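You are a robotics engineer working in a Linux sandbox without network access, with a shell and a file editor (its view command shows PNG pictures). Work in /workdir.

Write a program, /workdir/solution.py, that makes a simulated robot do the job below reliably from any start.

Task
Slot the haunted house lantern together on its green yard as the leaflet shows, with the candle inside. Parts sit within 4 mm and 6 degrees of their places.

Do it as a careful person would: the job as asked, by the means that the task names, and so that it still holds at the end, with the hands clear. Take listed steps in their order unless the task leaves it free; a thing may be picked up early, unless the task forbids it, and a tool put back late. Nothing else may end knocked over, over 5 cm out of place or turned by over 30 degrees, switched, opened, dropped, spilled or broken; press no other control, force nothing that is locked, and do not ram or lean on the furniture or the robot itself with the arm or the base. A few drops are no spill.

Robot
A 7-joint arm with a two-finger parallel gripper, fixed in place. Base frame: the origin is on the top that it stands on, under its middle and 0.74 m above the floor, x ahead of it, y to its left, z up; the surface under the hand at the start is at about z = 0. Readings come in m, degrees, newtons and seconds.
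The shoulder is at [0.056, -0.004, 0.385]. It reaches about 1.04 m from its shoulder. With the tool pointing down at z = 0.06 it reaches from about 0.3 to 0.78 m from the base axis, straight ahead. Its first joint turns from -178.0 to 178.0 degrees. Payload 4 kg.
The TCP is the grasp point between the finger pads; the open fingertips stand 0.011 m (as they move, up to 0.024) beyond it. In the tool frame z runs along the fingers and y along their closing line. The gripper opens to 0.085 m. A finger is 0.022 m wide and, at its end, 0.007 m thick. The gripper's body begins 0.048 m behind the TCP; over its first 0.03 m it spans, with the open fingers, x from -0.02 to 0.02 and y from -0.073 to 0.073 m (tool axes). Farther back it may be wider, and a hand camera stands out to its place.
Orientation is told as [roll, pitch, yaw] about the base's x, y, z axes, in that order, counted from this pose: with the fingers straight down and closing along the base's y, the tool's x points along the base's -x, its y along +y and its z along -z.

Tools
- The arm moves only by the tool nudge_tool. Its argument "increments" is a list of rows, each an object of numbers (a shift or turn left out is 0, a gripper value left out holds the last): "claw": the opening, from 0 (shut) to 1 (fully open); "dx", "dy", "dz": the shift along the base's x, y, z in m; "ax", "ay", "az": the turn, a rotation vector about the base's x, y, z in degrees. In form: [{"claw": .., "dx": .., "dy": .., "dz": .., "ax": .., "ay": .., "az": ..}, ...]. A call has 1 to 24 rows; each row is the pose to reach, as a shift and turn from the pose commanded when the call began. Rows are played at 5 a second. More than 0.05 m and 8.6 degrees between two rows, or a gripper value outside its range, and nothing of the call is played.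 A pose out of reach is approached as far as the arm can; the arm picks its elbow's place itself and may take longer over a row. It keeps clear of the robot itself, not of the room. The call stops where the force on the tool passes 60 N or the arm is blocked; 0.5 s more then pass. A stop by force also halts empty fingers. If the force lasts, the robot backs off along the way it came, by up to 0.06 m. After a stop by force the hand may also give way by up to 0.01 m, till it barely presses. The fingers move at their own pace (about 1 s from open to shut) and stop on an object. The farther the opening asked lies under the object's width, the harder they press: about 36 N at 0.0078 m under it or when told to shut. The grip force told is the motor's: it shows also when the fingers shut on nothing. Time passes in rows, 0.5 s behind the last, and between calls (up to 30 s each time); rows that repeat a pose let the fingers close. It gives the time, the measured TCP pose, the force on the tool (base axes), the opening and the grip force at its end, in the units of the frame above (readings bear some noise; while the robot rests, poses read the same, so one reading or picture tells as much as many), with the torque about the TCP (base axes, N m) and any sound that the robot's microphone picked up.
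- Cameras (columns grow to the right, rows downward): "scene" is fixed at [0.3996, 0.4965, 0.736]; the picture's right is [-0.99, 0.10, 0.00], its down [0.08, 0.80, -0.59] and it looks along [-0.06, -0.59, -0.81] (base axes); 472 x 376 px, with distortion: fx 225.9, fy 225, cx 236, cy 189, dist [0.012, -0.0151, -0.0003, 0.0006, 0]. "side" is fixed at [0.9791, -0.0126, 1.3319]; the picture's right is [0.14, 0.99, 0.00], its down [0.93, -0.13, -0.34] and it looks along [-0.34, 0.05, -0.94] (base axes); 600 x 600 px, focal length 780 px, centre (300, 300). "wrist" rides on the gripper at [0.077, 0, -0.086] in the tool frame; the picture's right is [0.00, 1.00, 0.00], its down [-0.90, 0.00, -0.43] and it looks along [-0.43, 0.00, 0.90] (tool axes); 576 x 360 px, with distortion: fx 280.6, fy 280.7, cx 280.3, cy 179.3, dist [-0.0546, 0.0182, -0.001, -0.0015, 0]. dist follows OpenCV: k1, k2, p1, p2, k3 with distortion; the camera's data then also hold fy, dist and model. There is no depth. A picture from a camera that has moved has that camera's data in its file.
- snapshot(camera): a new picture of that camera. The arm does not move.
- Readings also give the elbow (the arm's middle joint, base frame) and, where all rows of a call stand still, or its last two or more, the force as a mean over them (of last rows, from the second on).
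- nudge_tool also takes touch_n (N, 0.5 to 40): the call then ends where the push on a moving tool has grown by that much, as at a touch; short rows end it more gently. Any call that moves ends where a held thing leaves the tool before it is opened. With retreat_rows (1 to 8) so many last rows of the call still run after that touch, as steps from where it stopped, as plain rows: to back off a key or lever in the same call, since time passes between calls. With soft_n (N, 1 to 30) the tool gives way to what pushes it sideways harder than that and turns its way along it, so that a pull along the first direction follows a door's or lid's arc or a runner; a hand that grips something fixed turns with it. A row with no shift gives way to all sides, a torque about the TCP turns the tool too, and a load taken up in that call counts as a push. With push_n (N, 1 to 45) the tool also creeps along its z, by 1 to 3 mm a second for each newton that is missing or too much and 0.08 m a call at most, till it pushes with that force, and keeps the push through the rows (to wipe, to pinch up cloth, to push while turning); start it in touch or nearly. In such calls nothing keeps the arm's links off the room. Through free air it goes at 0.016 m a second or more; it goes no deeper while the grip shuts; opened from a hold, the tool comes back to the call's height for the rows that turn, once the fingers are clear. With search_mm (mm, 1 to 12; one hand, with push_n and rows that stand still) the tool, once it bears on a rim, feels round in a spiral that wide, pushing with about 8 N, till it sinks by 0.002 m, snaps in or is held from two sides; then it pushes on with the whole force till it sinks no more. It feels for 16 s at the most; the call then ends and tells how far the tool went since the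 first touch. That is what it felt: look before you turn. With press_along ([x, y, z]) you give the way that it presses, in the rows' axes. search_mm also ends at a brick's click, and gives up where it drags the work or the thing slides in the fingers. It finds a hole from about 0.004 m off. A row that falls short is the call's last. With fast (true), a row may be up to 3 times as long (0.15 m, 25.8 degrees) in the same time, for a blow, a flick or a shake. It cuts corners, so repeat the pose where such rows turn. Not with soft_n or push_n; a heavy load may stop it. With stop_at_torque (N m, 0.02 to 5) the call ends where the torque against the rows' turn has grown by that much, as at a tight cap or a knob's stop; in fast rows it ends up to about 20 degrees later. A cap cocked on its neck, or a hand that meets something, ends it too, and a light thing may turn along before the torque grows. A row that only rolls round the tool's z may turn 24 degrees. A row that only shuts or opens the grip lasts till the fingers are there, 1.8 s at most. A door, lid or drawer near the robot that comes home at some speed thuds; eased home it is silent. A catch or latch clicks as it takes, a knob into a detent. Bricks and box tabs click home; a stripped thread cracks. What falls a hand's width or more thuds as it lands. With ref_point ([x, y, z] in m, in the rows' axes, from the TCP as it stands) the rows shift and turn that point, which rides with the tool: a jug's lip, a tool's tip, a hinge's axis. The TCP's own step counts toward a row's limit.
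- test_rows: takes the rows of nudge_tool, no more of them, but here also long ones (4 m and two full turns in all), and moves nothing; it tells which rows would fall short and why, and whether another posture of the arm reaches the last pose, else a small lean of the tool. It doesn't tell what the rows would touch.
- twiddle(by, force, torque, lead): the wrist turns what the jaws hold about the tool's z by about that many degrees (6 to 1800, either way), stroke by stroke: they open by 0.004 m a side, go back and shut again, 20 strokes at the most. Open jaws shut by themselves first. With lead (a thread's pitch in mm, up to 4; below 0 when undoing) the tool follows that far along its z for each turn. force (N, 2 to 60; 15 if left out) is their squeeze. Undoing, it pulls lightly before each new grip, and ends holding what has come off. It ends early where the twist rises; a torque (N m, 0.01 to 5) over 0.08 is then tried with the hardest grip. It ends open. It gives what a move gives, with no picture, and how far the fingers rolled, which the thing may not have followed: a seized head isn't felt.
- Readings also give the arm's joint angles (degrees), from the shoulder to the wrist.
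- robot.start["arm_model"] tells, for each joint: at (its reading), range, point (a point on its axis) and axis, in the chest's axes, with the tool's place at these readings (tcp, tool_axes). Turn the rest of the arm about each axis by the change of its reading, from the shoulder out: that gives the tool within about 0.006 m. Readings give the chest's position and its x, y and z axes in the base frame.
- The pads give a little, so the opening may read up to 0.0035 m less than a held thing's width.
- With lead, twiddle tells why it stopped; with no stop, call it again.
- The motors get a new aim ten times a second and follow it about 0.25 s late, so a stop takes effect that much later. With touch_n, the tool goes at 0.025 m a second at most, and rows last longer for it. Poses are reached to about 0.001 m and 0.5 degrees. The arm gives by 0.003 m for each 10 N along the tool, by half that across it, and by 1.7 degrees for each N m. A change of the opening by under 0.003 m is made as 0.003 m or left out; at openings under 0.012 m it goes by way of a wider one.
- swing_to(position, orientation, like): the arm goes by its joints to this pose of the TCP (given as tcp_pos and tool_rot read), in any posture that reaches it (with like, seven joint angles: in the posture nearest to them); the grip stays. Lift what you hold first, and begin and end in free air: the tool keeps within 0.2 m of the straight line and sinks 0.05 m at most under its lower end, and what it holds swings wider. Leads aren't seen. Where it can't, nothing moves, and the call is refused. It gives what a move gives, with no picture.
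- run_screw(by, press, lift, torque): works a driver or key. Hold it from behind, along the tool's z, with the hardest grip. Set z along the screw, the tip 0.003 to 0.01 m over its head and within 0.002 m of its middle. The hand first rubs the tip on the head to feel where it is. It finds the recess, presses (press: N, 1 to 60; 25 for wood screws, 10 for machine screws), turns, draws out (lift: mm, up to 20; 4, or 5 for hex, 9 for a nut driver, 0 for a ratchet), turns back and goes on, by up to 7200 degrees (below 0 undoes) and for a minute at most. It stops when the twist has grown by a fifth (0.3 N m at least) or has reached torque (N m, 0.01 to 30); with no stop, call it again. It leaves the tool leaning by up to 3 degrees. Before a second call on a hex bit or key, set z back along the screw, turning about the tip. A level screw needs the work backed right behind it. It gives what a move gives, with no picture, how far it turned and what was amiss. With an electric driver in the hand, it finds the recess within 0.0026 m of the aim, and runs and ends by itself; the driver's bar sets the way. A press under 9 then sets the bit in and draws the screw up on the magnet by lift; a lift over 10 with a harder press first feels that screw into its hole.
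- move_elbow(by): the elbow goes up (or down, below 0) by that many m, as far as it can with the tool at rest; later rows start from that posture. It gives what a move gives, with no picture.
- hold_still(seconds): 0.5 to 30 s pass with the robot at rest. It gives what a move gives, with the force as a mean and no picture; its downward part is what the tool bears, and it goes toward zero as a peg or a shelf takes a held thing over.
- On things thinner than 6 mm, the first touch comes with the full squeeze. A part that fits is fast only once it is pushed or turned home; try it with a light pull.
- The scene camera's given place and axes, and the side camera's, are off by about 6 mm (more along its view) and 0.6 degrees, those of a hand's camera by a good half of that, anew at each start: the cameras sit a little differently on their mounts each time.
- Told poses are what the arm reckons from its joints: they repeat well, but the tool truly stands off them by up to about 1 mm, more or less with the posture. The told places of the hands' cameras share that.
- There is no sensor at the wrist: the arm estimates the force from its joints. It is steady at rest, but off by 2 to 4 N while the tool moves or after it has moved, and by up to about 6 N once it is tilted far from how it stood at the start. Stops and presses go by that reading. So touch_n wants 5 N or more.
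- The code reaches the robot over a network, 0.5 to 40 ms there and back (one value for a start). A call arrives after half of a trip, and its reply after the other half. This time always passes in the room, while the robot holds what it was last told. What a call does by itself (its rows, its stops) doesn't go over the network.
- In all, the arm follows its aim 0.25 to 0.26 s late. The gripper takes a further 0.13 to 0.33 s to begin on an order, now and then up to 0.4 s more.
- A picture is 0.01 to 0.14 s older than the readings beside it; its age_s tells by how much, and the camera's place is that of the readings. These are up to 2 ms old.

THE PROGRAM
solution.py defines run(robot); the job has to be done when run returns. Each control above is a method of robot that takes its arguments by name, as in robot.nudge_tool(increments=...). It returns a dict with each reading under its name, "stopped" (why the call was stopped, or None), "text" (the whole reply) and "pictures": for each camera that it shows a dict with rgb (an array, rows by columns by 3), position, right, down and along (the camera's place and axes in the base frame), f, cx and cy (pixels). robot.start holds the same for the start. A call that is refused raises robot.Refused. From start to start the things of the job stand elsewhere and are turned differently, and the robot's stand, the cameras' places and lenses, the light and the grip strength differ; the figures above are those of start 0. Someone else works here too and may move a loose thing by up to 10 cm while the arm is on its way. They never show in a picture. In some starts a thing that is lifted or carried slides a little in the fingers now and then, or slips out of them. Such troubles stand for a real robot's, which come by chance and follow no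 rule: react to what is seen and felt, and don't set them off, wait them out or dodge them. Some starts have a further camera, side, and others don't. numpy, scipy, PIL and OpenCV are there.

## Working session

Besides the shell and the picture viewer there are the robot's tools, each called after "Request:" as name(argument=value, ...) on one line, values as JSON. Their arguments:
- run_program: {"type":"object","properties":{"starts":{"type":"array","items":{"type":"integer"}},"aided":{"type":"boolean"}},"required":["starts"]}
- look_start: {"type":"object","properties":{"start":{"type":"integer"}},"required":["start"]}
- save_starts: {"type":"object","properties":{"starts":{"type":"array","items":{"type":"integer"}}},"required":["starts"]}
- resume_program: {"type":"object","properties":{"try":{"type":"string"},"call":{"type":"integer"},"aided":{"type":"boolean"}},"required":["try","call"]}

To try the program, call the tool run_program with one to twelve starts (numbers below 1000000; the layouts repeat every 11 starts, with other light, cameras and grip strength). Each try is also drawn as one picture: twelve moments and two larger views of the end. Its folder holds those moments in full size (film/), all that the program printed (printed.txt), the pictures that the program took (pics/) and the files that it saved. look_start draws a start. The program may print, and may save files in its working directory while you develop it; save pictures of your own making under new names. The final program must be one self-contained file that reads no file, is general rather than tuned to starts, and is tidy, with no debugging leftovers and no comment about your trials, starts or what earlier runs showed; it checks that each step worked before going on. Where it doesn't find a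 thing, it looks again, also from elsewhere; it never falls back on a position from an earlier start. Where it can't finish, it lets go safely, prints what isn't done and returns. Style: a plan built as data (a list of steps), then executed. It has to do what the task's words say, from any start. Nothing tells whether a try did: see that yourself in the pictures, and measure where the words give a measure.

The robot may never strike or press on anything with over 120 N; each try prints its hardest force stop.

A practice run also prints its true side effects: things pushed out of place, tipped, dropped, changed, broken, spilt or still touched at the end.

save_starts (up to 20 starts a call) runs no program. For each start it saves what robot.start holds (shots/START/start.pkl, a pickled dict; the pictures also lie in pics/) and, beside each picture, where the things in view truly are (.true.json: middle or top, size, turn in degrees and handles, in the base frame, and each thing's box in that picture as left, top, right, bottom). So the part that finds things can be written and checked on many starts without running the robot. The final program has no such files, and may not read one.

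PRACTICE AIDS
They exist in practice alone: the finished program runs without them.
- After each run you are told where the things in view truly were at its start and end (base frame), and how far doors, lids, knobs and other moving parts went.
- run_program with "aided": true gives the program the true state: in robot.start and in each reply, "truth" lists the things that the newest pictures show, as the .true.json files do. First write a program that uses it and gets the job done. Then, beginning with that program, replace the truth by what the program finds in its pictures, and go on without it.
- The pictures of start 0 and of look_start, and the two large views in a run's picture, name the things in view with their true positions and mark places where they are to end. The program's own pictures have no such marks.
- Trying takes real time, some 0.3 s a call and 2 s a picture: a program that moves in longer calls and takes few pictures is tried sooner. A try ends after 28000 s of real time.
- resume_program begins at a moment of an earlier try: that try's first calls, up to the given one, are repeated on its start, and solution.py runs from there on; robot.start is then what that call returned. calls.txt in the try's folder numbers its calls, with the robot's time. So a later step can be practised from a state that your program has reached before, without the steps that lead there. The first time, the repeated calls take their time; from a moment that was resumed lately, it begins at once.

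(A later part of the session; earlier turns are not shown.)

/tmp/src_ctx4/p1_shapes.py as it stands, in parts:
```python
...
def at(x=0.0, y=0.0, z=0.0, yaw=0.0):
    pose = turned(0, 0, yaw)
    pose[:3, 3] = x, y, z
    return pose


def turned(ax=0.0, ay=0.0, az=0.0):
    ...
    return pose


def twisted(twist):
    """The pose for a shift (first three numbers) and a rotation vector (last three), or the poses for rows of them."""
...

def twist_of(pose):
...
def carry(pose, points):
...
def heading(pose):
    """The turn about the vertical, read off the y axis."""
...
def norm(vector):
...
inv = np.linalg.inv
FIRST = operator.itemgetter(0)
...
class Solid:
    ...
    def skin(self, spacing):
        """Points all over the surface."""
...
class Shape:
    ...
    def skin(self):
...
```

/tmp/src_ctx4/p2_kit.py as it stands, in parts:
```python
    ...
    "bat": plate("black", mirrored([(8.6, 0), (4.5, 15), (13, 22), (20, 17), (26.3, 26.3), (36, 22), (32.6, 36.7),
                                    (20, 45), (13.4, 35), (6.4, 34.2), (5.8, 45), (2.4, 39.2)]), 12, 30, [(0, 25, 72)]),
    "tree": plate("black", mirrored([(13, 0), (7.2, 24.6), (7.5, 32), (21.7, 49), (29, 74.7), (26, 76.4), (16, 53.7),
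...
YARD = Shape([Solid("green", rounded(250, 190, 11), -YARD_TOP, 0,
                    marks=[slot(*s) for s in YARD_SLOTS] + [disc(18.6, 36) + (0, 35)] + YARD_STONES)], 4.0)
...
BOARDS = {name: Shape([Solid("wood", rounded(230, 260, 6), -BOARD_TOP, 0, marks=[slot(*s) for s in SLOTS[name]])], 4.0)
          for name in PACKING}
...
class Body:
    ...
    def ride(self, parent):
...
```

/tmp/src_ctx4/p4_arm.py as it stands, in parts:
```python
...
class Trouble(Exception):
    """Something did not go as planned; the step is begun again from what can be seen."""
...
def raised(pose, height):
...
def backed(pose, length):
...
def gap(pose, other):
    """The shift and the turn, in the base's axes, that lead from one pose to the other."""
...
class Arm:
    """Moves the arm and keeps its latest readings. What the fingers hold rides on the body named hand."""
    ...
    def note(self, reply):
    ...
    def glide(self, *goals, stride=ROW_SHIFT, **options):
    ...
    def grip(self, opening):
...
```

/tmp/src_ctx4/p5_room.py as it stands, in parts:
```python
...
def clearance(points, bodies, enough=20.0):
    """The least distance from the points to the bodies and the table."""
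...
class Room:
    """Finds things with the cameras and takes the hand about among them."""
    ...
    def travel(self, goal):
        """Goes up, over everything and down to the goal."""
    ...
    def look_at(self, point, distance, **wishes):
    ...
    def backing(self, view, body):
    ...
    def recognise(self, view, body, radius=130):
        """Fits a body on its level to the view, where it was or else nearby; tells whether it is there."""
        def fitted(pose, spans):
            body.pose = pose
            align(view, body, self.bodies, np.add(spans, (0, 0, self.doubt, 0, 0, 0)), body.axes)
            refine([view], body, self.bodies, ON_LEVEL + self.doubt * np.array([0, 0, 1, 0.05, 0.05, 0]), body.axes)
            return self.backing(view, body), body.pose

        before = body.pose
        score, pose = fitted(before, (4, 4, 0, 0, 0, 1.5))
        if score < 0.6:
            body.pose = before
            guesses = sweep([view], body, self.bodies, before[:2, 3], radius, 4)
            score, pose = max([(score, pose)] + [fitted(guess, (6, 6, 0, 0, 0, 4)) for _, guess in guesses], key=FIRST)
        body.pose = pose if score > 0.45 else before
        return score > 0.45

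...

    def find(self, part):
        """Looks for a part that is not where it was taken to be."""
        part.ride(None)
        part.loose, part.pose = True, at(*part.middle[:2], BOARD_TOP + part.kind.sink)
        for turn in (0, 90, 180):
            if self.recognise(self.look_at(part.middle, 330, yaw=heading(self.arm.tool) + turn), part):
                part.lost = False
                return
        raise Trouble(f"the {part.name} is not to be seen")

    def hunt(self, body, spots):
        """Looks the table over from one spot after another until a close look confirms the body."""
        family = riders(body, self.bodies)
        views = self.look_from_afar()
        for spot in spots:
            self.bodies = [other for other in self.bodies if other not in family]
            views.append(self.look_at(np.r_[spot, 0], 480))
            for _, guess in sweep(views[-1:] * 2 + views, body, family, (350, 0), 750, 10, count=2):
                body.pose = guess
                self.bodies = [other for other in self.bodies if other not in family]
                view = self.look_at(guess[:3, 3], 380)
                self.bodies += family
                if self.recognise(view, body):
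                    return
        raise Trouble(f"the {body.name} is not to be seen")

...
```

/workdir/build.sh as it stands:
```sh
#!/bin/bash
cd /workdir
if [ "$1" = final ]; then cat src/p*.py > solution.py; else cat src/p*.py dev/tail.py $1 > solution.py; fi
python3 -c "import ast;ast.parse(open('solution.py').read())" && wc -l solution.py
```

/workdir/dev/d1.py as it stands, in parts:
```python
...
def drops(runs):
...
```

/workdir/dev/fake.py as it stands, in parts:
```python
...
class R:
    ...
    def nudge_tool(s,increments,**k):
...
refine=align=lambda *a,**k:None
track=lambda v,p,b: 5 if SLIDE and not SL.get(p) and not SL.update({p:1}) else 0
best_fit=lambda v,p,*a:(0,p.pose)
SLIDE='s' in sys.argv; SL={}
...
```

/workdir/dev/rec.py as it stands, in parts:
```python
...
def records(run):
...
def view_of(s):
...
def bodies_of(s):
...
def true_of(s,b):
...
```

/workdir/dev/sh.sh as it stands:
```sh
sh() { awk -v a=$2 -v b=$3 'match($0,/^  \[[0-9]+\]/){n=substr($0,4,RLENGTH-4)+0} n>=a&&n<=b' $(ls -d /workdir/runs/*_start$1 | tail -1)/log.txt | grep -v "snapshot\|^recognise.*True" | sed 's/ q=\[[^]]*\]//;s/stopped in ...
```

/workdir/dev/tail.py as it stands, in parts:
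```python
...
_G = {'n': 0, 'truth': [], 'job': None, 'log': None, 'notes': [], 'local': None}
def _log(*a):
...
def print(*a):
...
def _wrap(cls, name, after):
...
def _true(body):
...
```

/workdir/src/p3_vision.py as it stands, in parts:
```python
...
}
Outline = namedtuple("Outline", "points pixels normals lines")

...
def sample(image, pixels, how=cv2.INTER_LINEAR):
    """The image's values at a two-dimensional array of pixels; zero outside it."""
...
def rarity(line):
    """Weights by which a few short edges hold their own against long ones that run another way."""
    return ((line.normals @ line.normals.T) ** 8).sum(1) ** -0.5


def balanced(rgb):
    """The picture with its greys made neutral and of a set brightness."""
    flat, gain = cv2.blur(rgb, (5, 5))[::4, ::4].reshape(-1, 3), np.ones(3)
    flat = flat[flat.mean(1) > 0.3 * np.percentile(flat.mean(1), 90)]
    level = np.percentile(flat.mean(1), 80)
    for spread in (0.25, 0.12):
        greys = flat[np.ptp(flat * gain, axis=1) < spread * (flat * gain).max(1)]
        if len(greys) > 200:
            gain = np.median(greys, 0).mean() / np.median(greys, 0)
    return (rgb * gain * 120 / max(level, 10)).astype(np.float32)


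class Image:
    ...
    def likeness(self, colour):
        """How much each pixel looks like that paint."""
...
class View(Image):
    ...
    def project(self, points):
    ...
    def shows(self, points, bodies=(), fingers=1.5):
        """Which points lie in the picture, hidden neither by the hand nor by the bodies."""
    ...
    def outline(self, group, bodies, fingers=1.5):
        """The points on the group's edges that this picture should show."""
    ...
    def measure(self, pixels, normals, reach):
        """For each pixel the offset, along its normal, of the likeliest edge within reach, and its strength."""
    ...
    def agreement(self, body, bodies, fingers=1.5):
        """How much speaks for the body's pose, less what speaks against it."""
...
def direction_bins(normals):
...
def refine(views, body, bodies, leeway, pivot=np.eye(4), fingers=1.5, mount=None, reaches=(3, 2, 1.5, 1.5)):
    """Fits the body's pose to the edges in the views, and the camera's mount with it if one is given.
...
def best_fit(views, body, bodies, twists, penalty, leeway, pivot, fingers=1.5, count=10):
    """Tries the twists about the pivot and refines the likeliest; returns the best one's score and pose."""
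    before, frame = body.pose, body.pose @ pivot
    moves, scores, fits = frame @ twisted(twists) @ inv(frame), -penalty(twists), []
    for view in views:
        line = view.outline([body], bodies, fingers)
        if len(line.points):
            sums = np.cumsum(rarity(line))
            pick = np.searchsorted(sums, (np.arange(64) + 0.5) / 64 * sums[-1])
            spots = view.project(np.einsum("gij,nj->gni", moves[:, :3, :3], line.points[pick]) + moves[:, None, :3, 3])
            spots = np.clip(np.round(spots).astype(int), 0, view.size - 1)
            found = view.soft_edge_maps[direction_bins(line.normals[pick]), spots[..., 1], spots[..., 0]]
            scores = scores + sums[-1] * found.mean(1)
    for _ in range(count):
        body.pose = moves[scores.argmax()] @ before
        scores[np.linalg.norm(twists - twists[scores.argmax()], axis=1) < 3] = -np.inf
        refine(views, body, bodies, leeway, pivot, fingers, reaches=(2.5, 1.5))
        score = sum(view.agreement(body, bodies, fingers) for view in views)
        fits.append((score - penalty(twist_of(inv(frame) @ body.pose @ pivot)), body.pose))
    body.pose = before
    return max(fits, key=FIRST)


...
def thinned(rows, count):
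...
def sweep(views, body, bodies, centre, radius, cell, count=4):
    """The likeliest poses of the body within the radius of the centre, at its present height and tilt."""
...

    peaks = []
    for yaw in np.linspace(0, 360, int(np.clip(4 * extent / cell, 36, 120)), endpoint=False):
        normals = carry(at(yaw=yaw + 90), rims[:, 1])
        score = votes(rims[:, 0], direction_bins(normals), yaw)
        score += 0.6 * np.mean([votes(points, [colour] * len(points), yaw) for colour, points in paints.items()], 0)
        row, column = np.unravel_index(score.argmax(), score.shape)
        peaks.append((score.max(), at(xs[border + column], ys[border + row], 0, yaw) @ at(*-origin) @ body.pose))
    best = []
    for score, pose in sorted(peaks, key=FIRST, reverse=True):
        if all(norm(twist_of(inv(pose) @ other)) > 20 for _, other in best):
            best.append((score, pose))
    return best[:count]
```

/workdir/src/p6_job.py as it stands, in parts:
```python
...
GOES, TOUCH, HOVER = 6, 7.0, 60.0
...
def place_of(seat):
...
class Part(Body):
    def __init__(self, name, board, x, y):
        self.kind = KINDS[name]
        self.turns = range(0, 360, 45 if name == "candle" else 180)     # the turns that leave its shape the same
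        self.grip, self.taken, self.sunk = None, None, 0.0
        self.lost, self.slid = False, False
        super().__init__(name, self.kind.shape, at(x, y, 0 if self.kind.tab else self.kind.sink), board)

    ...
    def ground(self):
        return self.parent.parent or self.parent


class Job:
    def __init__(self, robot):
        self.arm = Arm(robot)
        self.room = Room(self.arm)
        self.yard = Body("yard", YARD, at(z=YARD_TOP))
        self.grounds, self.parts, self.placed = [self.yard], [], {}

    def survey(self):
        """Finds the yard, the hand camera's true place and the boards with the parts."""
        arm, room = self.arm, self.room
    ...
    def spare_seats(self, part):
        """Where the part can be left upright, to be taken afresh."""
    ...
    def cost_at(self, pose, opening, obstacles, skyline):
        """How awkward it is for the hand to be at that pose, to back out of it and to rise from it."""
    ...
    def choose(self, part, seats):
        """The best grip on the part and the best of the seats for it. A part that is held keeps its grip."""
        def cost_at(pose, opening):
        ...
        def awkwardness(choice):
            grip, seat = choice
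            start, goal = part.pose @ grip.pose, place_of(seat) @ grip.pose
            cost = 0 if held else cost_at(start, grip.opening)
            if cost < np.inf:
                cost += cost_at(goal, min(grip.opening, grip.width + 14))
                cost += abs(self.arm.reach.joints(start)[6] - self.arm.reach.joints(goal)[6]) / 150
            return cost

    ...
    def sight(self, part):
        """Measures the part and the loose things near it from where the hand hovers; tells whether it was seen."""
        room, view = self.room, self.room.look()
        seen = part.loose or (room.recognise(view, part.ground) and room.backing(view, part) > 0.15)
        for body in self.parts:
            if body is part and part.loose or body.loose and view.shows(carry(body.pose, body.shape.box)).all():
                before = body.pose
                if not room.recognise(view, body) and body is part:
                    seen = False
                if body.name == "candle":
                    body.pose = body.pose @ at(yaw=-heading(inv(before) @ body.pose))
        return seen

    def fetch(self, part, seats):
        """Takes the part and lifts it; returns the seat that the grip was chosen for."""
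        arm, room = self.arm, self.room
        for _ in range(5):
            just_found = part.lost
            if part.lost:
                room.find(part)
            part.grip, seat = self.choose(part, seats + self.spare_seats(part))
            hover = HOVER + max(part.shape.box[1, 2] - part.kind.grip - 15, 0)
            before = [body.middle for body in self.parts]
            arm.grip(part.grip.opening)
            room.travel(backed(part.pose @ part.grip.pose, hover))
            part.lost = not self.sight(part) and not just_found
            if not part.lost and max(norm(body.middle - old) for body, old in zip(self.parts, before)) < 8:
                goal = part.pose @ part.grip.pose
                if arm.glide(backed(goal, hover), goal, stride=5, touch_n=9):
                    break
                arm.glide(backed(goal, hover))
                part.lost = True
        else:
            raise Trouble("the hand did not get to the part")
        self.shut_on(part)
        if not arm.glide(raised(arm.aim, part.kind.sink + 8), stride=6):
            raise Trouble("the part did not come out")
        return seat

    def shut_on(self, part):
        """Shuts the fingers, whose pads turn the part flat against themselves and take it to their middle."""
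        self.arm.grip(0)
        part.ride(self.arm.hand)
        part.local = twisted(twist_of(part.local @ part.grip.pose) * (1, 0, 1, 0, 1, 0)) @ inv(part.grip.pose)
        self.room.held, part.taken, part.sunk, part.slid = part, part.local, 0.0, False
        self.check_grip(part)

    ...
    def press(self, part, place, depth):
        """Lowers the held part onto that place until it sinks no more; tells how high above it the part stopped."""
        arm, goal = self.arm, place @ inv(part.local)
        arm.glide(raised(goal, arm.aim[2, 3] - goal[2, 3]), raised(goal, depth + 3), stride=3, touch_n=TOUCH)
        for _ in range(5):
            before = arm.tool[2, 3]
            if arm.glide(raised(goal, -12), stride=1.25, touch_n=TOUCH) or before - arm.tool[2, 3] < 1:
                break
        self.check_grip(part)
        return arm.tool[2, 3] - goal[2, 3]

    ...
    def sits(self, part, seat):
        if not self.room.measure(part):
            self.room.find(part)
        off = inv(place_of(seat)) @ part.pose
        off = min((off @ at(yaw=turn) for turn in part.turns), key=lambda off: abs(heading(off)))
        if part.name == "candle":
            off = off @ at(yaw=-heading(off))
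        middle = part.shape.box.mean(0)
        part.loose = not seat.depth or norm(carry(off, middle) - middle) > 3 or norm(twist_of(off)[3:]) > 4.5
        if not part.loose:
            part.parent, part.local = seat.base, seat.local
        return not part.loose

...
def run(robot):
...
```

View /workdir/v/drops.png

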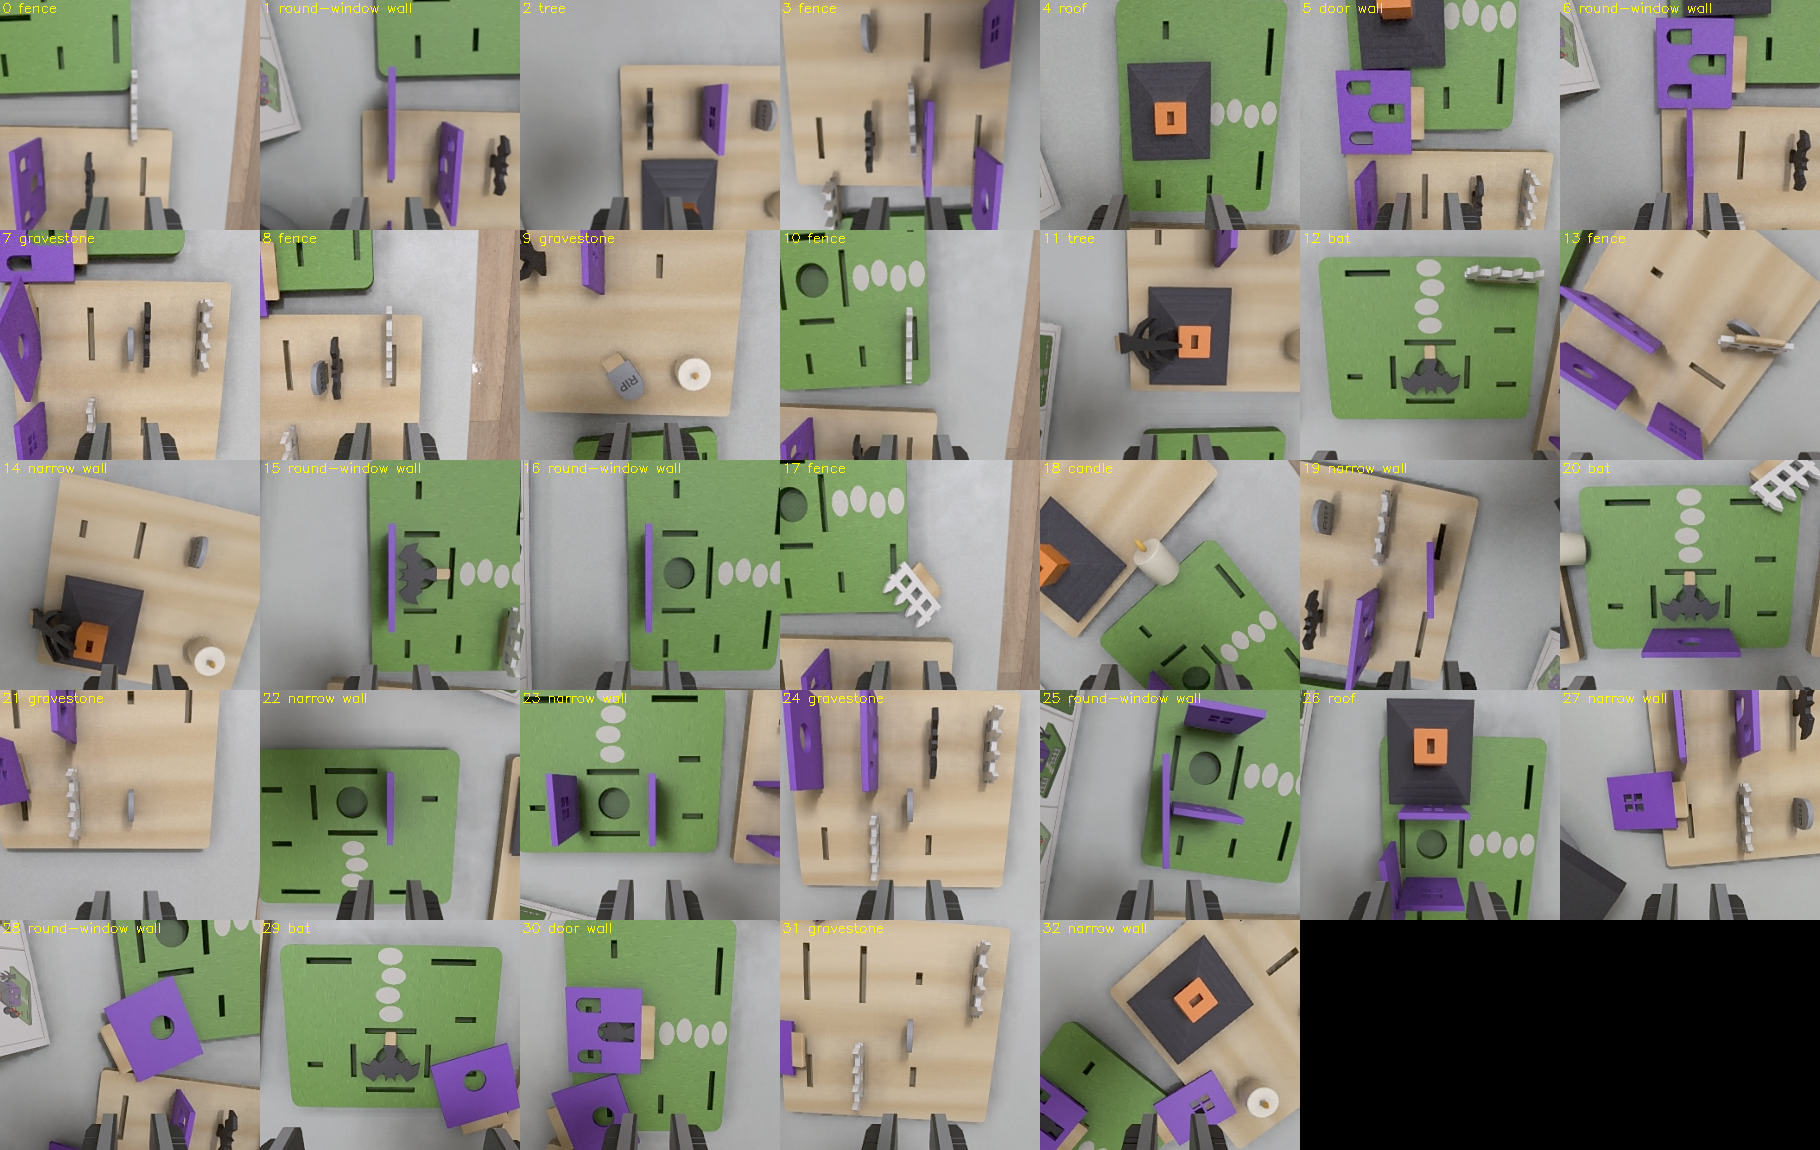

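```bash
cd /workdir; cat > dev/when.py <<'E'
exec(open('/workdir/dev/rec.py').read())
last={}
for r in records(sys.argv[1]):
    if isinstance(r[3],dict):
        for t in r[3].get('truth',[]):
            if any(k in t['name'] for k in sys.argv[2:]):
                c=np.round(1000*np.array(t['centre']))
                if t['name'] not in last or norm(last[t['name']][1]-c)>1.8: print(last.get(t['name'],[0])[0],'->',r[0],t['name'],c,t['yaw'],t.get('tilt'))
                last[t['name']]=(r[0],c)
E
python3 dev/when.py 011_start7 yard board; source dev/sh.sh; sh 7 108 128 150; sh 0 84 98 150;  sh 0 116 125 150
```

```text
0 -> 0 lantern yard [494.  14.  11.] 49.0 0
0 -> 0 lantern fittings board [725. 212.  10.] 48.0 0
0 -> 7 lantern parts board [ 329. -198.   10.] 46.0 0
97 -> 98 lantern yard [519.  37.  11.] 40.0 0
116 -> 117 lantern yard [464. -22.  11.] 48.0 0
110 -> 117 lantern parts board [ 320. -214.   10.] 47.0 0
135 -> 136 lantern parts board [ 318. -213.   10.] 48.0 0
 [108] nudge 3 t=224 p=[429.8 94.1 252.6] r=[-0.2, 10.0, 108.2] F=[0.4, 0.1, 0.1] w=16.0 
SEEN 109 round-window wall 439.6 60.8 30.0 TRUE-est [ -3.6 1.2 -43. ] yaw 48.0 tilt 0/0
== roof grip [ 0. -0. 64. 0. -0. 180.] w=28 seat yard [ 0. 35. 85. -0.] final=True 
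 [110] nudge 1 t=227 p=[429.7 93.9 252.5] r=[-0.2, 10.0, 108.2] F=[0.5, 0.2, 0.1] w=56.1 
 [111] nudge 20 t=231 p=[635.4 209.1 161.7] r=[0.1, 0.6, -137.9] F=[-0.1, -0.4, 0.2] w=56.1 
 [112] nudge 3 t=233 p=[645.7 215.3 151.9] r=[0.1, -0.2, -132.7] F=[1.0, -0.1, 0.5] w=56.1 
sight roof True back=0.77 TRUE-est [0.1 0.4 0. ] yaw 0.4 tilt 0/0
 [114] nudge 14 {'touch_n': 9} t=236 p=[646. 214.5 91.7] r=[0.1, -0.2, -132.2] F=[1.7, 0.6, 0.6] w=56.1 
 [115] nudge 1 t=238 p=[646. 214.7 92.2] r=[0.1, -0.2, -132.2] F=[1.5, 0.3, 0.5] w=27.5 
 [116] nudge 4 t=239 p=[646.4 214.2 107.9] r=[0.1, -0.2, -132.2] F=[0.9, 0.2, 0.4] w=27.5 
 [117] nudge 15 t=243 p=[469.7 41. 115. ] r=[-0.1, 0.7, -131.8] F=[4.8, 7.0, 4.6] w=27.5 
 [118] nudge 1 t=245 p=[469.6 41.9 115.7] r=[-0.1, 0.9, -131.9] F=[0.5, 0.8, 1.0] w=38.0 
 [119] nudge 3 t=246 p=[467.2 37. 161.9] r=[0.3, 0.0, -131.8] F=[0.7, 0.9, 0.0] w=38.0 
DROP roof 1.0 [470.08 42.52 83.49]
 [120] nudge 6 t=248 p=[445.6 16.8 252.1] r=[0.3, 9.9, -131.6] F=[0.4, 0.3, -0.1] w=38.0 
 [122] nudge 17 t=253 p=[494.4 17.8 251. ] r=[0.2, 9.8, -41.6] F=[0.9, -0.4, 0.4] w=38.0 
 [124] nudge 20 t=258 p=[486.4 45.2 252.1] r=[0.1, 9.9, -155.9] F=[-0.3, 0.8, -0.3] w=38.0 
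 [125] nudge 20 t=262 p=[478.5 72.1 252.3] r=[-0.2, 9.7, 89.9] F=[0.6, -0.3, -0.4] w=38.0 
 [126] nudge 3 t=263 p=[477.8 75.3 251.5] r=[-0.1, 10.1, 78.6] F=[1.7, 1.5, 0.3] w=38.0 
SEEN 127 roof 470.1 42.5 30.0 TRUE-est [ 34.9 39.5 -50. ] yaw 48.0 tilt 0/0
== bat grip [ -0. -15. 33. 24. -24. 88.] w=72 seat yard [ 0. 0. 72. -0.] final=True 
 [128] nudge 1 t=266 p=[478.1 75. 251.8] r=[-0.2, 10.1, 78.2] F=[2.0, 1.4, -0.2] w=82.7 
SEEN 84 tree 662.8 361.9 30.0 TRUE-est [ -0.8 -0.9 -60.2] yaw 45.0 tilt 0/0
== narrow wall grip [ 3. -0. 74. 62. -0. 169.] w=6.0 seat yard [-45. 35. 0. -90.] final=True 
 [85] nudge 1 t=172 p=[641. 386.8 265. ] r=[-0.1, 10.3, 135.0] F=[-1.4, -1.1, 1.1] w=33.9 
 [86] nudge 20 t=177 p=[257.5 -43.6 156.7] r=[0.0, -35.3, -144.6] F=[-0.5, -1.8, 0.3] w=33.9 
 [87] nudge 4 t=178 p=[219. -86.2 139.9] r=[-0.1, -39.8, -136.3] F=[-0.6, -0.2, 1.7] w=33.9 
sight narrow wall True back=0.78 TRUE-est [ 0.2 -0.1 0. ] yaw 0.2 tilt 0/0
 [89] nudge 14 {'touch_n': 9} t=182 p=[ 199.9 -105.7 109.6] r=[0.0, -38.3, -136.2] F=[-2.2, -3.7, 5.8] w=33.9 STOP row 12 touch
 [90] nudge 3 t=183 p=[220.2 -85.3 137.9] r=[-0.2, -41.5, -136.1] F=[0.1, -2.9, 0.0] w=33.9 
 [91] nudge 11 t=186 p=[ 165.6 -135.1 303.6] r=[0.1, 8.4, -136.5] F=[-0.7, -1.2, -1.4] w=33.9 
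recognise narrow wall False [ 189.8 -115.1 35. -0. ] back=0.03 TRUE-est [ 0.2 0.1 -15. ] yaw 44.0 tilt 0/0 
 [93] nudge 12 t=190 p=[ 195.8 -146.9 304.1] r=[-0.2, 9.1, -76.5] F=[-1.6, -1.0, -0.7] w=33.9 
recognise narrow wall False [ 189.8 -115.1 35. -0. ] back=0.15 TRUE-est [ 0.2 0.1 -15. ] yaw 44.0 tilt 0/0 
 [95] nudge 20 t=196 p=[ 201.3 -116.1 303.6] r=[-0.2, 8.6, 170.1] F=[-1.6, -1.1, -0.1] w=33.9 
 [96] nudge 18 t=200 p=[201.4 -83.9 304.6] r=[0.0, 9.1, 73.4] F=[-0.7, -0.9, 0.1] w=33.9 
recognise narrow wall False [ 189.8 -115.1 35. -0. ] back=0.15 TRUE-est [ 0.2 0.1 -15. ] yaw 44.0 tilt 0/0 
find raises the narrow wall is not to be seen
PRINT the narrow wall is not to be seen
 [98] nudge 5 {'touch_n': 15} t=203 p=[201.2 -83.7 345.1] r=[0.0, 9.1, 73.5] F=[-1.1, -2.1, 1.2] w=33.9 
== fence grip [ 2. 0. 33. 0. 20. 0.] w=6.0 seat yard [ 70. -78. 0. -0.] final=True 
SEEN 116 fence 305.8 -116.1 30.0 TRUE-est [ 3.2 4.1 -45. ] yaw 47.0 tilt 0/0
== bat grip [ -0. -15. 33. 24. -24. 88.] w=72 seat yard [ 0. 0. 72. -0.] final=True 
 [117] nudge 1 t=236 p=[ 311.4 -148.5 265.6] r=[0.0, 9.8, -76.0] F=[-1.4, -0.5, -0.9] w=82.5 
 [118] nudge 20 t=240 p=[ 371.5 -157.4 151.7] r=[-0.1, -19.8, 172.6] F=[-0.5, 0.0, -1.1] w=82.5 
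 [119] nudge 9 t=243 p=[ 391.6 -160. 104.5] r=[0.0, -30.0, 133.9] F=[-0.9, 0.1, -0.9] w=82.5 
sight bat True back=0.81 TRUE-est [0. 0.4 0. ] yaw 0.2 tilt 0/0
 [121] nudge 14 {'touch_n': 9} t=246 p=[ 371.5 -139.1 52.3] r=[0.0, -30.0, 134.0] F=[-0.4, -0.3, -1.6] w=82.5 
 [122] nudge 1 t=248 p=[ 371.3 -139.2 53.3] r=[0.0, -30.0, 134.0] F=[-0.7, -0.2, -1.3] w=70.8 
 [123] nudge 5 t=250 p=[ 373. -140.4 73.3] r=[-0.1, -29.5, 134.0] F=[-0.1, -0.2, -0.6] w=13.2 STOP row 4: the held thing left the tool; the commanded 
PRINT the part did not come out
 [124] nudge 1 t=252 p=[ 373.6 -140.5 72.8] r=[-0.1, -29.7, 134.0] F=[-1.0, -0.3, -1.2] w=82.5 
 [125] nudge 5 {'touch_n': 15} t=254 p=[ 373.5 -140.1 112.9] r=[-0.1, -29.7, 134.0] F=[-1.2, 0.8, -1.9] w=82.5 
```

```bash
cd /workdir; python3 - <<'E'
p='src/p3_vision.py'; s=open(p).read()
s=s.replace('''def balanced(rgb):''','''def telling(line, count):
    """That many of the outline's points, picked by their rarity."""
    sums = np.cumsum(rarity(line))
    return np.searchsorted(sums, (np.arange(count) + 0.5) / count * sums[-1])


def balanced(rgb):''')
s=s.replace('''            sums = np.cumsum(rarity(line))
            pick = np.searchsorted(sums, (np.arange(64) + 0.5) / 64 * sums[-1])
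''','''            pick = telling(line, 64)
''')
s=s.replace("scores = scores + sums[-1] * found.mean(1)","scores = scores + rarity(line).sum() * found.mean(1)")
old=s[s.index("    best = []\n    for score, pose in sorted(peaks"):]
s=s.replace(old,'''    return distinct(peaks, count)


def distinct(peaks, count):
    """The poses of the best (score, pose) pairs that are not much like a better one."""
    best = []
    for _, pose in sorted(peaks, key=FIRST, reverse=True):
        if len(best) < count and all(norm(twist_of(inv(pose) @ other)) > 20 for other in best):
            best.append(pose)
    return best


def rummage(views, body, others, centre, cell=4, radius=36, rim=20, levels=30):
    """The likeliest poses of a body that may lie anyhow, by its paint and by the edges that the others leave over.

    The radius of the search, the body's own radius and the height of the search are told in cells.
    """
    corner = np.r_[centre[:2] - cell * (radius + rim), 0]
    places = corner + cell * np.moveaxis(np.indices((2 * (radius + rim) + 1,) * 2 + (levels + 2 * rim,)), 0, -1)
    known, solid = np.vstack([other.edges[:, 0] for other in others]), body.shape.solids[0]
    edges, paint = [], 0
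    for view in views:
        def volume(image):
            return sample(np.uint8(100 * image), pixels).reshape(places.shape[:3]).astype(np.uint16)

        pixels, fresh = view.project(places.reshape(-1, *places.shape[2:])), np.ones(view.size[::-1], np.float32)
        for pixel in view.project(known[view.shows(known, others)]):
            cv2.circle(fresh, pixel.round().astype(int).tolist(), 2, 0, -1)
        edges.append([volume(cv2.GaussianBlur(cv2.dilate(found * fresh, np.ones((3, 3))), (0, 0), 0.8))
                      for found in view.edge_maps])
        paint = paint + volume(view.likeness(solid.colour))

    def votes(volumes, points):
        cells = np.round((points - corner) / cell).astype(int) - (radius, radius, 0)
        return sum(volume[i:i + 2 * radius + 1, j:j + 2 * radius + 1, k:k + levels]
                   for volume, (i, j, k) in zip(volumes, np.maximum(cells, 0)))

    peaks, painted = [], thinned(solid.skin(7.0), 14)
    for attitude, yaw in itertools.product(ATTITUDES, range(0, 360, 9)):
        body.pose = at(yaw=yaw) @ attitude
        body.pose = at(*centre[:2] - body.middle[:2], -carry(body.pose, body.shape.skin)[:, 2].min()) @ body.pose
        score = votes([paint] * len(painted), carry(body.pose, painted))
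        for view, volumes in zip(views, edges):
            line = view.outline([body], [])
            if len(line.points):
                pick = telling(line, 36)
                score += votes([volumes[way] for way in direction_bins(line.normals[pick])], line.points[pick])
        best = np.unravel_index(score.argmax(), score.shape)
        peaks.append((score.max(), at(*cell * np.subtract(best, (radius, radius, 0))) @ body.pose))
    return distinct(peaks, 14)
''')
s=s.replace('''Outline = namedtuple''','''# How a thing that has fallen may lie: tipped over either of its level axes, or nearly flat and askew.
ATTITUDES = ([turned(tip, 0, 0) for tip in range(0, 181, 15)] + [turned(0, tip, 0) for tip in range(15, 121, 15)]
             + [turned(tip, 0, 0) @ at(yaw=askew) for tip in (70, 90, 110) for askew in (-15, 15)])
Outline = namedtuple''')
open(p,'w').write(s)

p='src/p5_room.py'; s=open(p).read()
s=s.replace("for _, guess in guesses]","for guess in guesses]").replace("for _, guess in sweep(","for guess in sweep(")
old=s[s.index("    def find(self, part):"):s.index("    def hunt(self")]
s=s.replace(old,'''    def make_out(self, views, part, centre):
        """Fits a part that may lie anyhow near the centre to the views; tells whether they bear it out."""
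        def fitted(pose):
            part.pose = pose
            refine(views, part, self.bodies, (6, 6, 6, 8, 8, 8), part.axes, reaches=(5, 4, 3, 2, 1.5))
            overlap = max(-2 - clearance(carry(part.pose, part.shape.skin), others), 0)
            return sum(view.agreement(part, self.bodies) for view in views) - 10 * overlap, part.pose

        others = self.others(part)
        part.pose = max(map(fitted, rummage(views, part, others, centre)), key=FIRST)[1]
        nearby = [part.pose @ part.axes @ twisted(12 * way * axis) @ inv(part.axes)
                  for axis in np.eye(6)[3:] for way in (-1, 1)]
        part.pose = max(map(fitted, [part.pose] + nearby), key=FIRST)[1]
        return sorted(self.backing(view, part) for view in views)[1] > 0.4

    def find(self, part):
        """Looks for a part that may have moved: where it should be, then all round that place, then farther off."""
        if part.parent and self.measure(part):
            part.lost = False
            return
        part.ride(None)
        part.loose, last, middle = True, part.pose, part.middle
        for aside in [(0, 0, 0)] + [carry(at(yaw=turn), (170, 0, 0)) for turn in range(0, 360, 72)]:
            centre, yaw = np.r_[(middle + aside)[:2], 40], heading(self.arm.tool)
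            views = [self.look_at(centre, 370, yaw=yaw + turn, lean=-15) for turn in (0, 120, 240)]
            for ground in [body for body in self.bodies if body.shape in (YARD, *BOARDS.values())]:
                view = max(views, key=lambda view: view.shows(ground.edges[:, 0]).sum())
                if view.shows(ground.edges[:, 0]).mean() > 0.5:
                    self.recognise(view, ground)
            if self.make_out(views, part, centre):
                part.turn_like(last)
                part.lost = False
                return
            part.pose = last
        raise Trouble(f"the {part.name} is not to be seen")

''')
open(p,'w').write(s)

p='src/p6_job.py'; s=open(p).read()
s=s.replace('''        return self.parent.parent or self.parent

''','''        return self.parent.parent or self.parent

    def turn_like(self, pose):
        """Of the turns that leave its shape the same, takes the one nearest to that pose; the candle's y goes level."""
        if self.name == "candle" and self.pose[2, 2] < 0.99:
            turn = np.degrees(np.arctan2(self.pose[2, 1], self.pose[2, 0]))
        else:
            turn = max(range(360) if self.name == "candle" else self.turns,
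                       key=lambda turn: np.trace(inv(pose) @ self.pose @ at(yaw=turn)))
        self.pose = self.pose @ at(yaw=turn)

''')
s=s.replace('''                if body.name == "candle":
                    body.pose = body.pose @ at(yaw=-heading(inv(before) @ body.pose))
''','''                body.turn_like(before)
''')
s=s.replace('''        if not self.room.measure(part):
            self.room.find(part)
        off = inv(place_of(seat)) @ part.pose
        off = min((off @ at(yaw=turn) for turn in part.turns), key=lambda off: abs(heading(off)))
        if part.name == "candle":
            off = off @ at(yaw=-heading(off))
        middle = part.shape.box.mean(0)
''','''        self.room.find(part)
        part.turn_like(place_of(seat))
        off, middle = inv(place_of(seat)) @ part.pose, part.shape.box.mean(0)
''')
old=s[s.index("    def fetch(self"):s.index("    def shut_on(self")]
s=s.replace(old,'''    def fetch(self, part, seats):
        """Takes the part and lifts it; returns the seat that the grip was chosen for."""
        arm, room = self.arm, self.room
        for _ in range(5):
            just_found = part.lost
            if part.lost:
                room.find(part)
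            part.grip, seat = self.choose(part, seats + self.spare_seats(part))
            hover = HOVER + max(part.shape.box[1, 2] - part.kind.grip - 15, 0)
            before = [body.middle for body in self.parts]
            arm.grip(part.grip.opening)
            room.travel(backed(part.pose @ part.grip.pose, hover))
            part.lost = not just_found and not self.sight(part)
            if not part.lost and max(norm(body.middle - old) for body, old in zip(self.parts, before)) < 8:
                goal = part.pose @ part.grip.pose
                part.failed.append(part.grip)
                arm.glide(backed(goal, hover), goal, stride=5, touch_n=9)
                if norm(gap(arm.tool, goal)[0]) < 3:
                    break
                arm.glide(backed(goal, hover))
                part.lost = True
        else:
            raise Trouble("the hand did not get to the part")
        self.shut_on(part)
        if not arm.glide(raised(arm.aim, part.kind.sink + 8), stride=6):
            raise Trouble("the part did not come out")
        part.failed.pop()
        return seat

''')
s=s.replace("self.grip, self.taken, self.sunk = None, None, 0.0","self.grip, self.taken, self.sunk, self.failed = None, None, 0.0, []")
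s=s.replace("            cost = 0 if held else cost_at(start, grip.opening)\n","            cost = 0 if held else cost_at(start, grip.opening) + 20 * sum(grip is other for other in part.failed)\n")
s=s.replace("if arm.glide(raised(goal, -12), stride=1.25","if arm.glide(raised(goal, -30), stride=1.25")
open(p,'w').write(s)
p='src/p2_kit.py'; s=open(p).read()
s=s.replace("12, 30, [(0, 25, 72)])","12, 30, [(0, 17, 72)])")
open(p,'w').write(s)
E
cat > dev/d2.py <<'E'
exec(open('/workdir/dev/d1.py').read().split("if __name__")[0])
import multiprocessing as mp
D=drops(sorted(os.path.basename(p) for p in glob.glob('/workdir/runs/011_*')))
def one(i):
    d=D[i]; V=[view_of(s) for s in d['shots']]; B,_=bodies_of(d['shots'][0])
    part=min([b for b in B if b.name==d['name']],key=lambda b:norm(b.pose[:2,3]-d['spot'][:2])+abs(b.pose[2,3]-80))
    room=Room.__new__(Room); room.bodies=B; t0=time.time()
    ok=room.make_out(V,part,d['spot']); t=true_of(d['shots'][-1],part)
    print(i,d['name'],ok,(1000*np.array(t['centre'])-part.middle).round(1),'tilt',t['tilt'],round(np.degrees(np.arccos(part.pose[2,2]))),np.round([room.backing(v,part) for v in V],2),round(time.time()-t0),flush=True)
if __name__=='__main__':
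    with mp.Pool(2) as p: p.map(one,[int(a) for a in sys.argv[1:]] or range(len(D)),1)
E
export OMP_NUM_THREADS=1 OPENBLAS_NUM_THREADS=1; time python3 dev/d2.py 0 5 9 11 12 17 18 27
```

```text
0 fence False [ 1.4  1.4 -1. ] tilt 2 28 [0.52 0.33 0.36] 67
5 door wall True [ 0.9  0.5 -0.1] tilt 90 91 [0.97 0.99 0.97] 89
9 gravestone True [ 0.2  0.3 -1. ] tilt 90 91 [0.92 0.92 0.94] 41
11 tree True [-0.1 -0.3  0.7] tilt 36 36 [0.66 0.65 0.66] 64
12 bat True [ 0.1 -0.1  0.4] tilt 90 89 [0.98 0.94 0.88] 47
18 candle True [ 0.1 -0.7  3.1] tilt 58 56 [0.85 0.87 0.74] 61
17 fence True [ 0.7 -0.2  3.5] tilt 69 68 [0.77 0.77 0.78] 69
27 narrow wall True [-0.7 -0.3  0.3] tilt 108 108 [0.84 0.84 0.82] 63
real	4m40.887s
user	7m53.165s
sys	0m1.864s
```

```bash
cd /workdir; export OMP_NUM_THREADS=1 OPENBLAS_NUM_THREADS=1; cat > dev/prof.py <<'E'
exec(open('/workdir/dev/d2.py').read().split("if __name__=='__main__':\n    with")[0])
import cProfile,pstats
cProfile.run('one(5)','/tmp/prof'); pstats.Stats('/tmp/prof').sort_stats('cumtime').print_stats(18)
E
python3 dev/prof.py | cut -c1-150 | grep -v "^$" | head -28
```

```text
5 door wall True [ 0.9  0.5 -0.1] tilt 90 91 [0.97 0.99 0.97] 88
Fri Dec 25 12:09:12 2026    /tmp/prof
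         3872486 function calls (3865452 primitive calls) in 88.396 seconds
   Ordered by: cumulative time
   List reduced from 328 to 18 due to restriction <18>
   ncalls  tottime  percall  cumtime  percall filename:lineno(function)
        1    0.000    0.000   88.404   88.404 {built-in method builtins.exec}
        1    0.000    0.000   88.404   88.404 <string>:1(<module>)
        1    0.000    0.000   88.404   88.404 <string>:4(one)
        1    0.002    0.002   88.172   88.172 /workdir/src/p5_room.py:152(make_out)
        1    0.779    0.779   77.548   77.548 /workdir/src/p3_vision.py:374(rummage)
     3303   37.445    0.011   38.091    0.012 /workdir/src/p3_vision.py:35(rarity)
     3240    0.179    0.000   37.860    0.012 /workdir/src/p3_vision.py:40(telling)
     4341   18.622    0.004   21.583    0.005 {built-in method builtins.sum}
     3624    1.421    0.000   20.710    0.006 /workdir/src/p3_vision.py:129(outline)
     4320    0.222    0.000   20.247    0.005 /workdir/src/p3_vision.py:394(votes)
     3627    0.572    0.000   12.148    0.003 /workdir/src/p3_vision.py:120(shows)
1326/1305    0.001    0.000   10.572    0.008 {built-in method builtins.max}
       21    0.001    0.000   10.571    0.503 /workdir/src/p5_room.py:154(fitted)
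       21    0.120    0.006    8.880    0.423 /workdir/src/p3_vision.py:226(refine)
     9042    3.199    0.000    8.606    0.001 /workdir/src/p1_shapes.py:201(hides)
    18441    3.929    0.000    8.218    0.000 /workdir/src/p3_vision.py:111(project)
   244578    5.860    0.000    5.860    0.000 {method 'reduce' of 'numpy.ufunc' objects}
      630    0.144    0.000    3.331    0.005 /workdir/src/p3_vision.py:145(rates)
```

```bash
cd /workdir; python3 - <<'E'
p='src/p3_vision.py'; s=open(p).read()
s=s.replace("    return ((line.normals @ line.normals.T) ** 8).sum(1) ** -0.5","    return np.square(np.square(np.square(line.normals @ line.normals.T))).sum(1) ** -0.5")
open(p,'w').write(s)
s=open('dev/fake.py').read()
s=s.replace("track=lambda v,p,b: 5 if SLIDE and not SL.get(p) and not SL.update({p:1}) else 0","track=lambda v,p,b,felt=False: SLIDE and not SL.get(p) and not SL.update({p:1})")
open('dev/fake.py','w').write(s)
E
cat > dev/slip.py <<'E'


_play = Arm.play
_S = {}


def _slip_play(self, poses, opening=None, **options):
    job = _G['job']
    part = job and job.room.held
    if part and not options and len(poses) >= 6 and opening is None:
        if not _S:
            rng = _S['rng'] = np.random.default_rng(int(abs(job.yard.pose[0, 3]) * 1000))
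            _S['todo'] = [job.parts[i] for i in rng.permutation(12)[:_DROPS]]
        if part in _S['todo']:
            _S['todo'].remove(part)
            k = int(_S['rng'].integers(0, min(len(poses), 18) - 3))
            steps = [np.r_[shift / 1000, turn] for shift, turn in (gap(self.aim, pose) for pose in poses[:k + 3])]
            rows = [dict(zip(("dx", "dy", "dz", "ax", "ay", "az"), step.tolist())) for step in steps]
            for row in rows[k:]:
                row['claw'] = min(part.grip.width + 8, 85) / 85
            self.note(self.robot.nudge_tool(increments=rows)); self.aim = self.tool
            _play(self, [self.aim], 0)
            _log('DROP', part.name, k, len(poses))
            return False
    return _play(self, poses, opening, **options)


Arm.play = _slip_play
_DROPS = 2
_wrap(Room, 'make_out', lambda s, o, t, V, p, c: _log(f"make_out {p.name} {o} {twist_of(p.pose).round(1)} {np.round([s.backing(v, p) for v in V], 2)} {_true(p)} cpu={t}"))
E
export OMP_NUM_THREADS=1 OPENBLAS_NUM_THREADS=1; cd dev; python3 fake.py 3 s | tail -2 | cut -c1-600; cd ..; ./build.sh dev/slip.py
```

```text
survey 35; candle lean 0 turn 0 1.2s; candle held [ 60. -15.   0.] 0.1s; round- lean 20 turn 0 0.8s; round- held [75. 75. -0.] 0.1s; narrow lean 30 turn 89 0.4s; narrow held [-60.  30.  90.] 0.0s; narrow lean 0 turn 89 0.2s; narrow held [60. 30. 90.] 0.1s; door w lean 0 turn 0 0.4s; door w held [ 60. -30.   0.] 0.1s; roof lean 0 turn 0 0.5s; roof held [-45.  60.   2.] 0.2s; bat lean 0 turn 0 0.3s; bat held [ 90. -30.   0.] 0.6s; tree lean 9 turn 180 1.1s; tree held [  90.  -30. -180.] 0.1s; graves lean 9 turn 0 0.6s; graves held [-90.  30.  -0.] 0.1s; graves lean 9 turn 0 0.2s; graves held [-9
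sim 728 cpu 26
1702 solution.py
```

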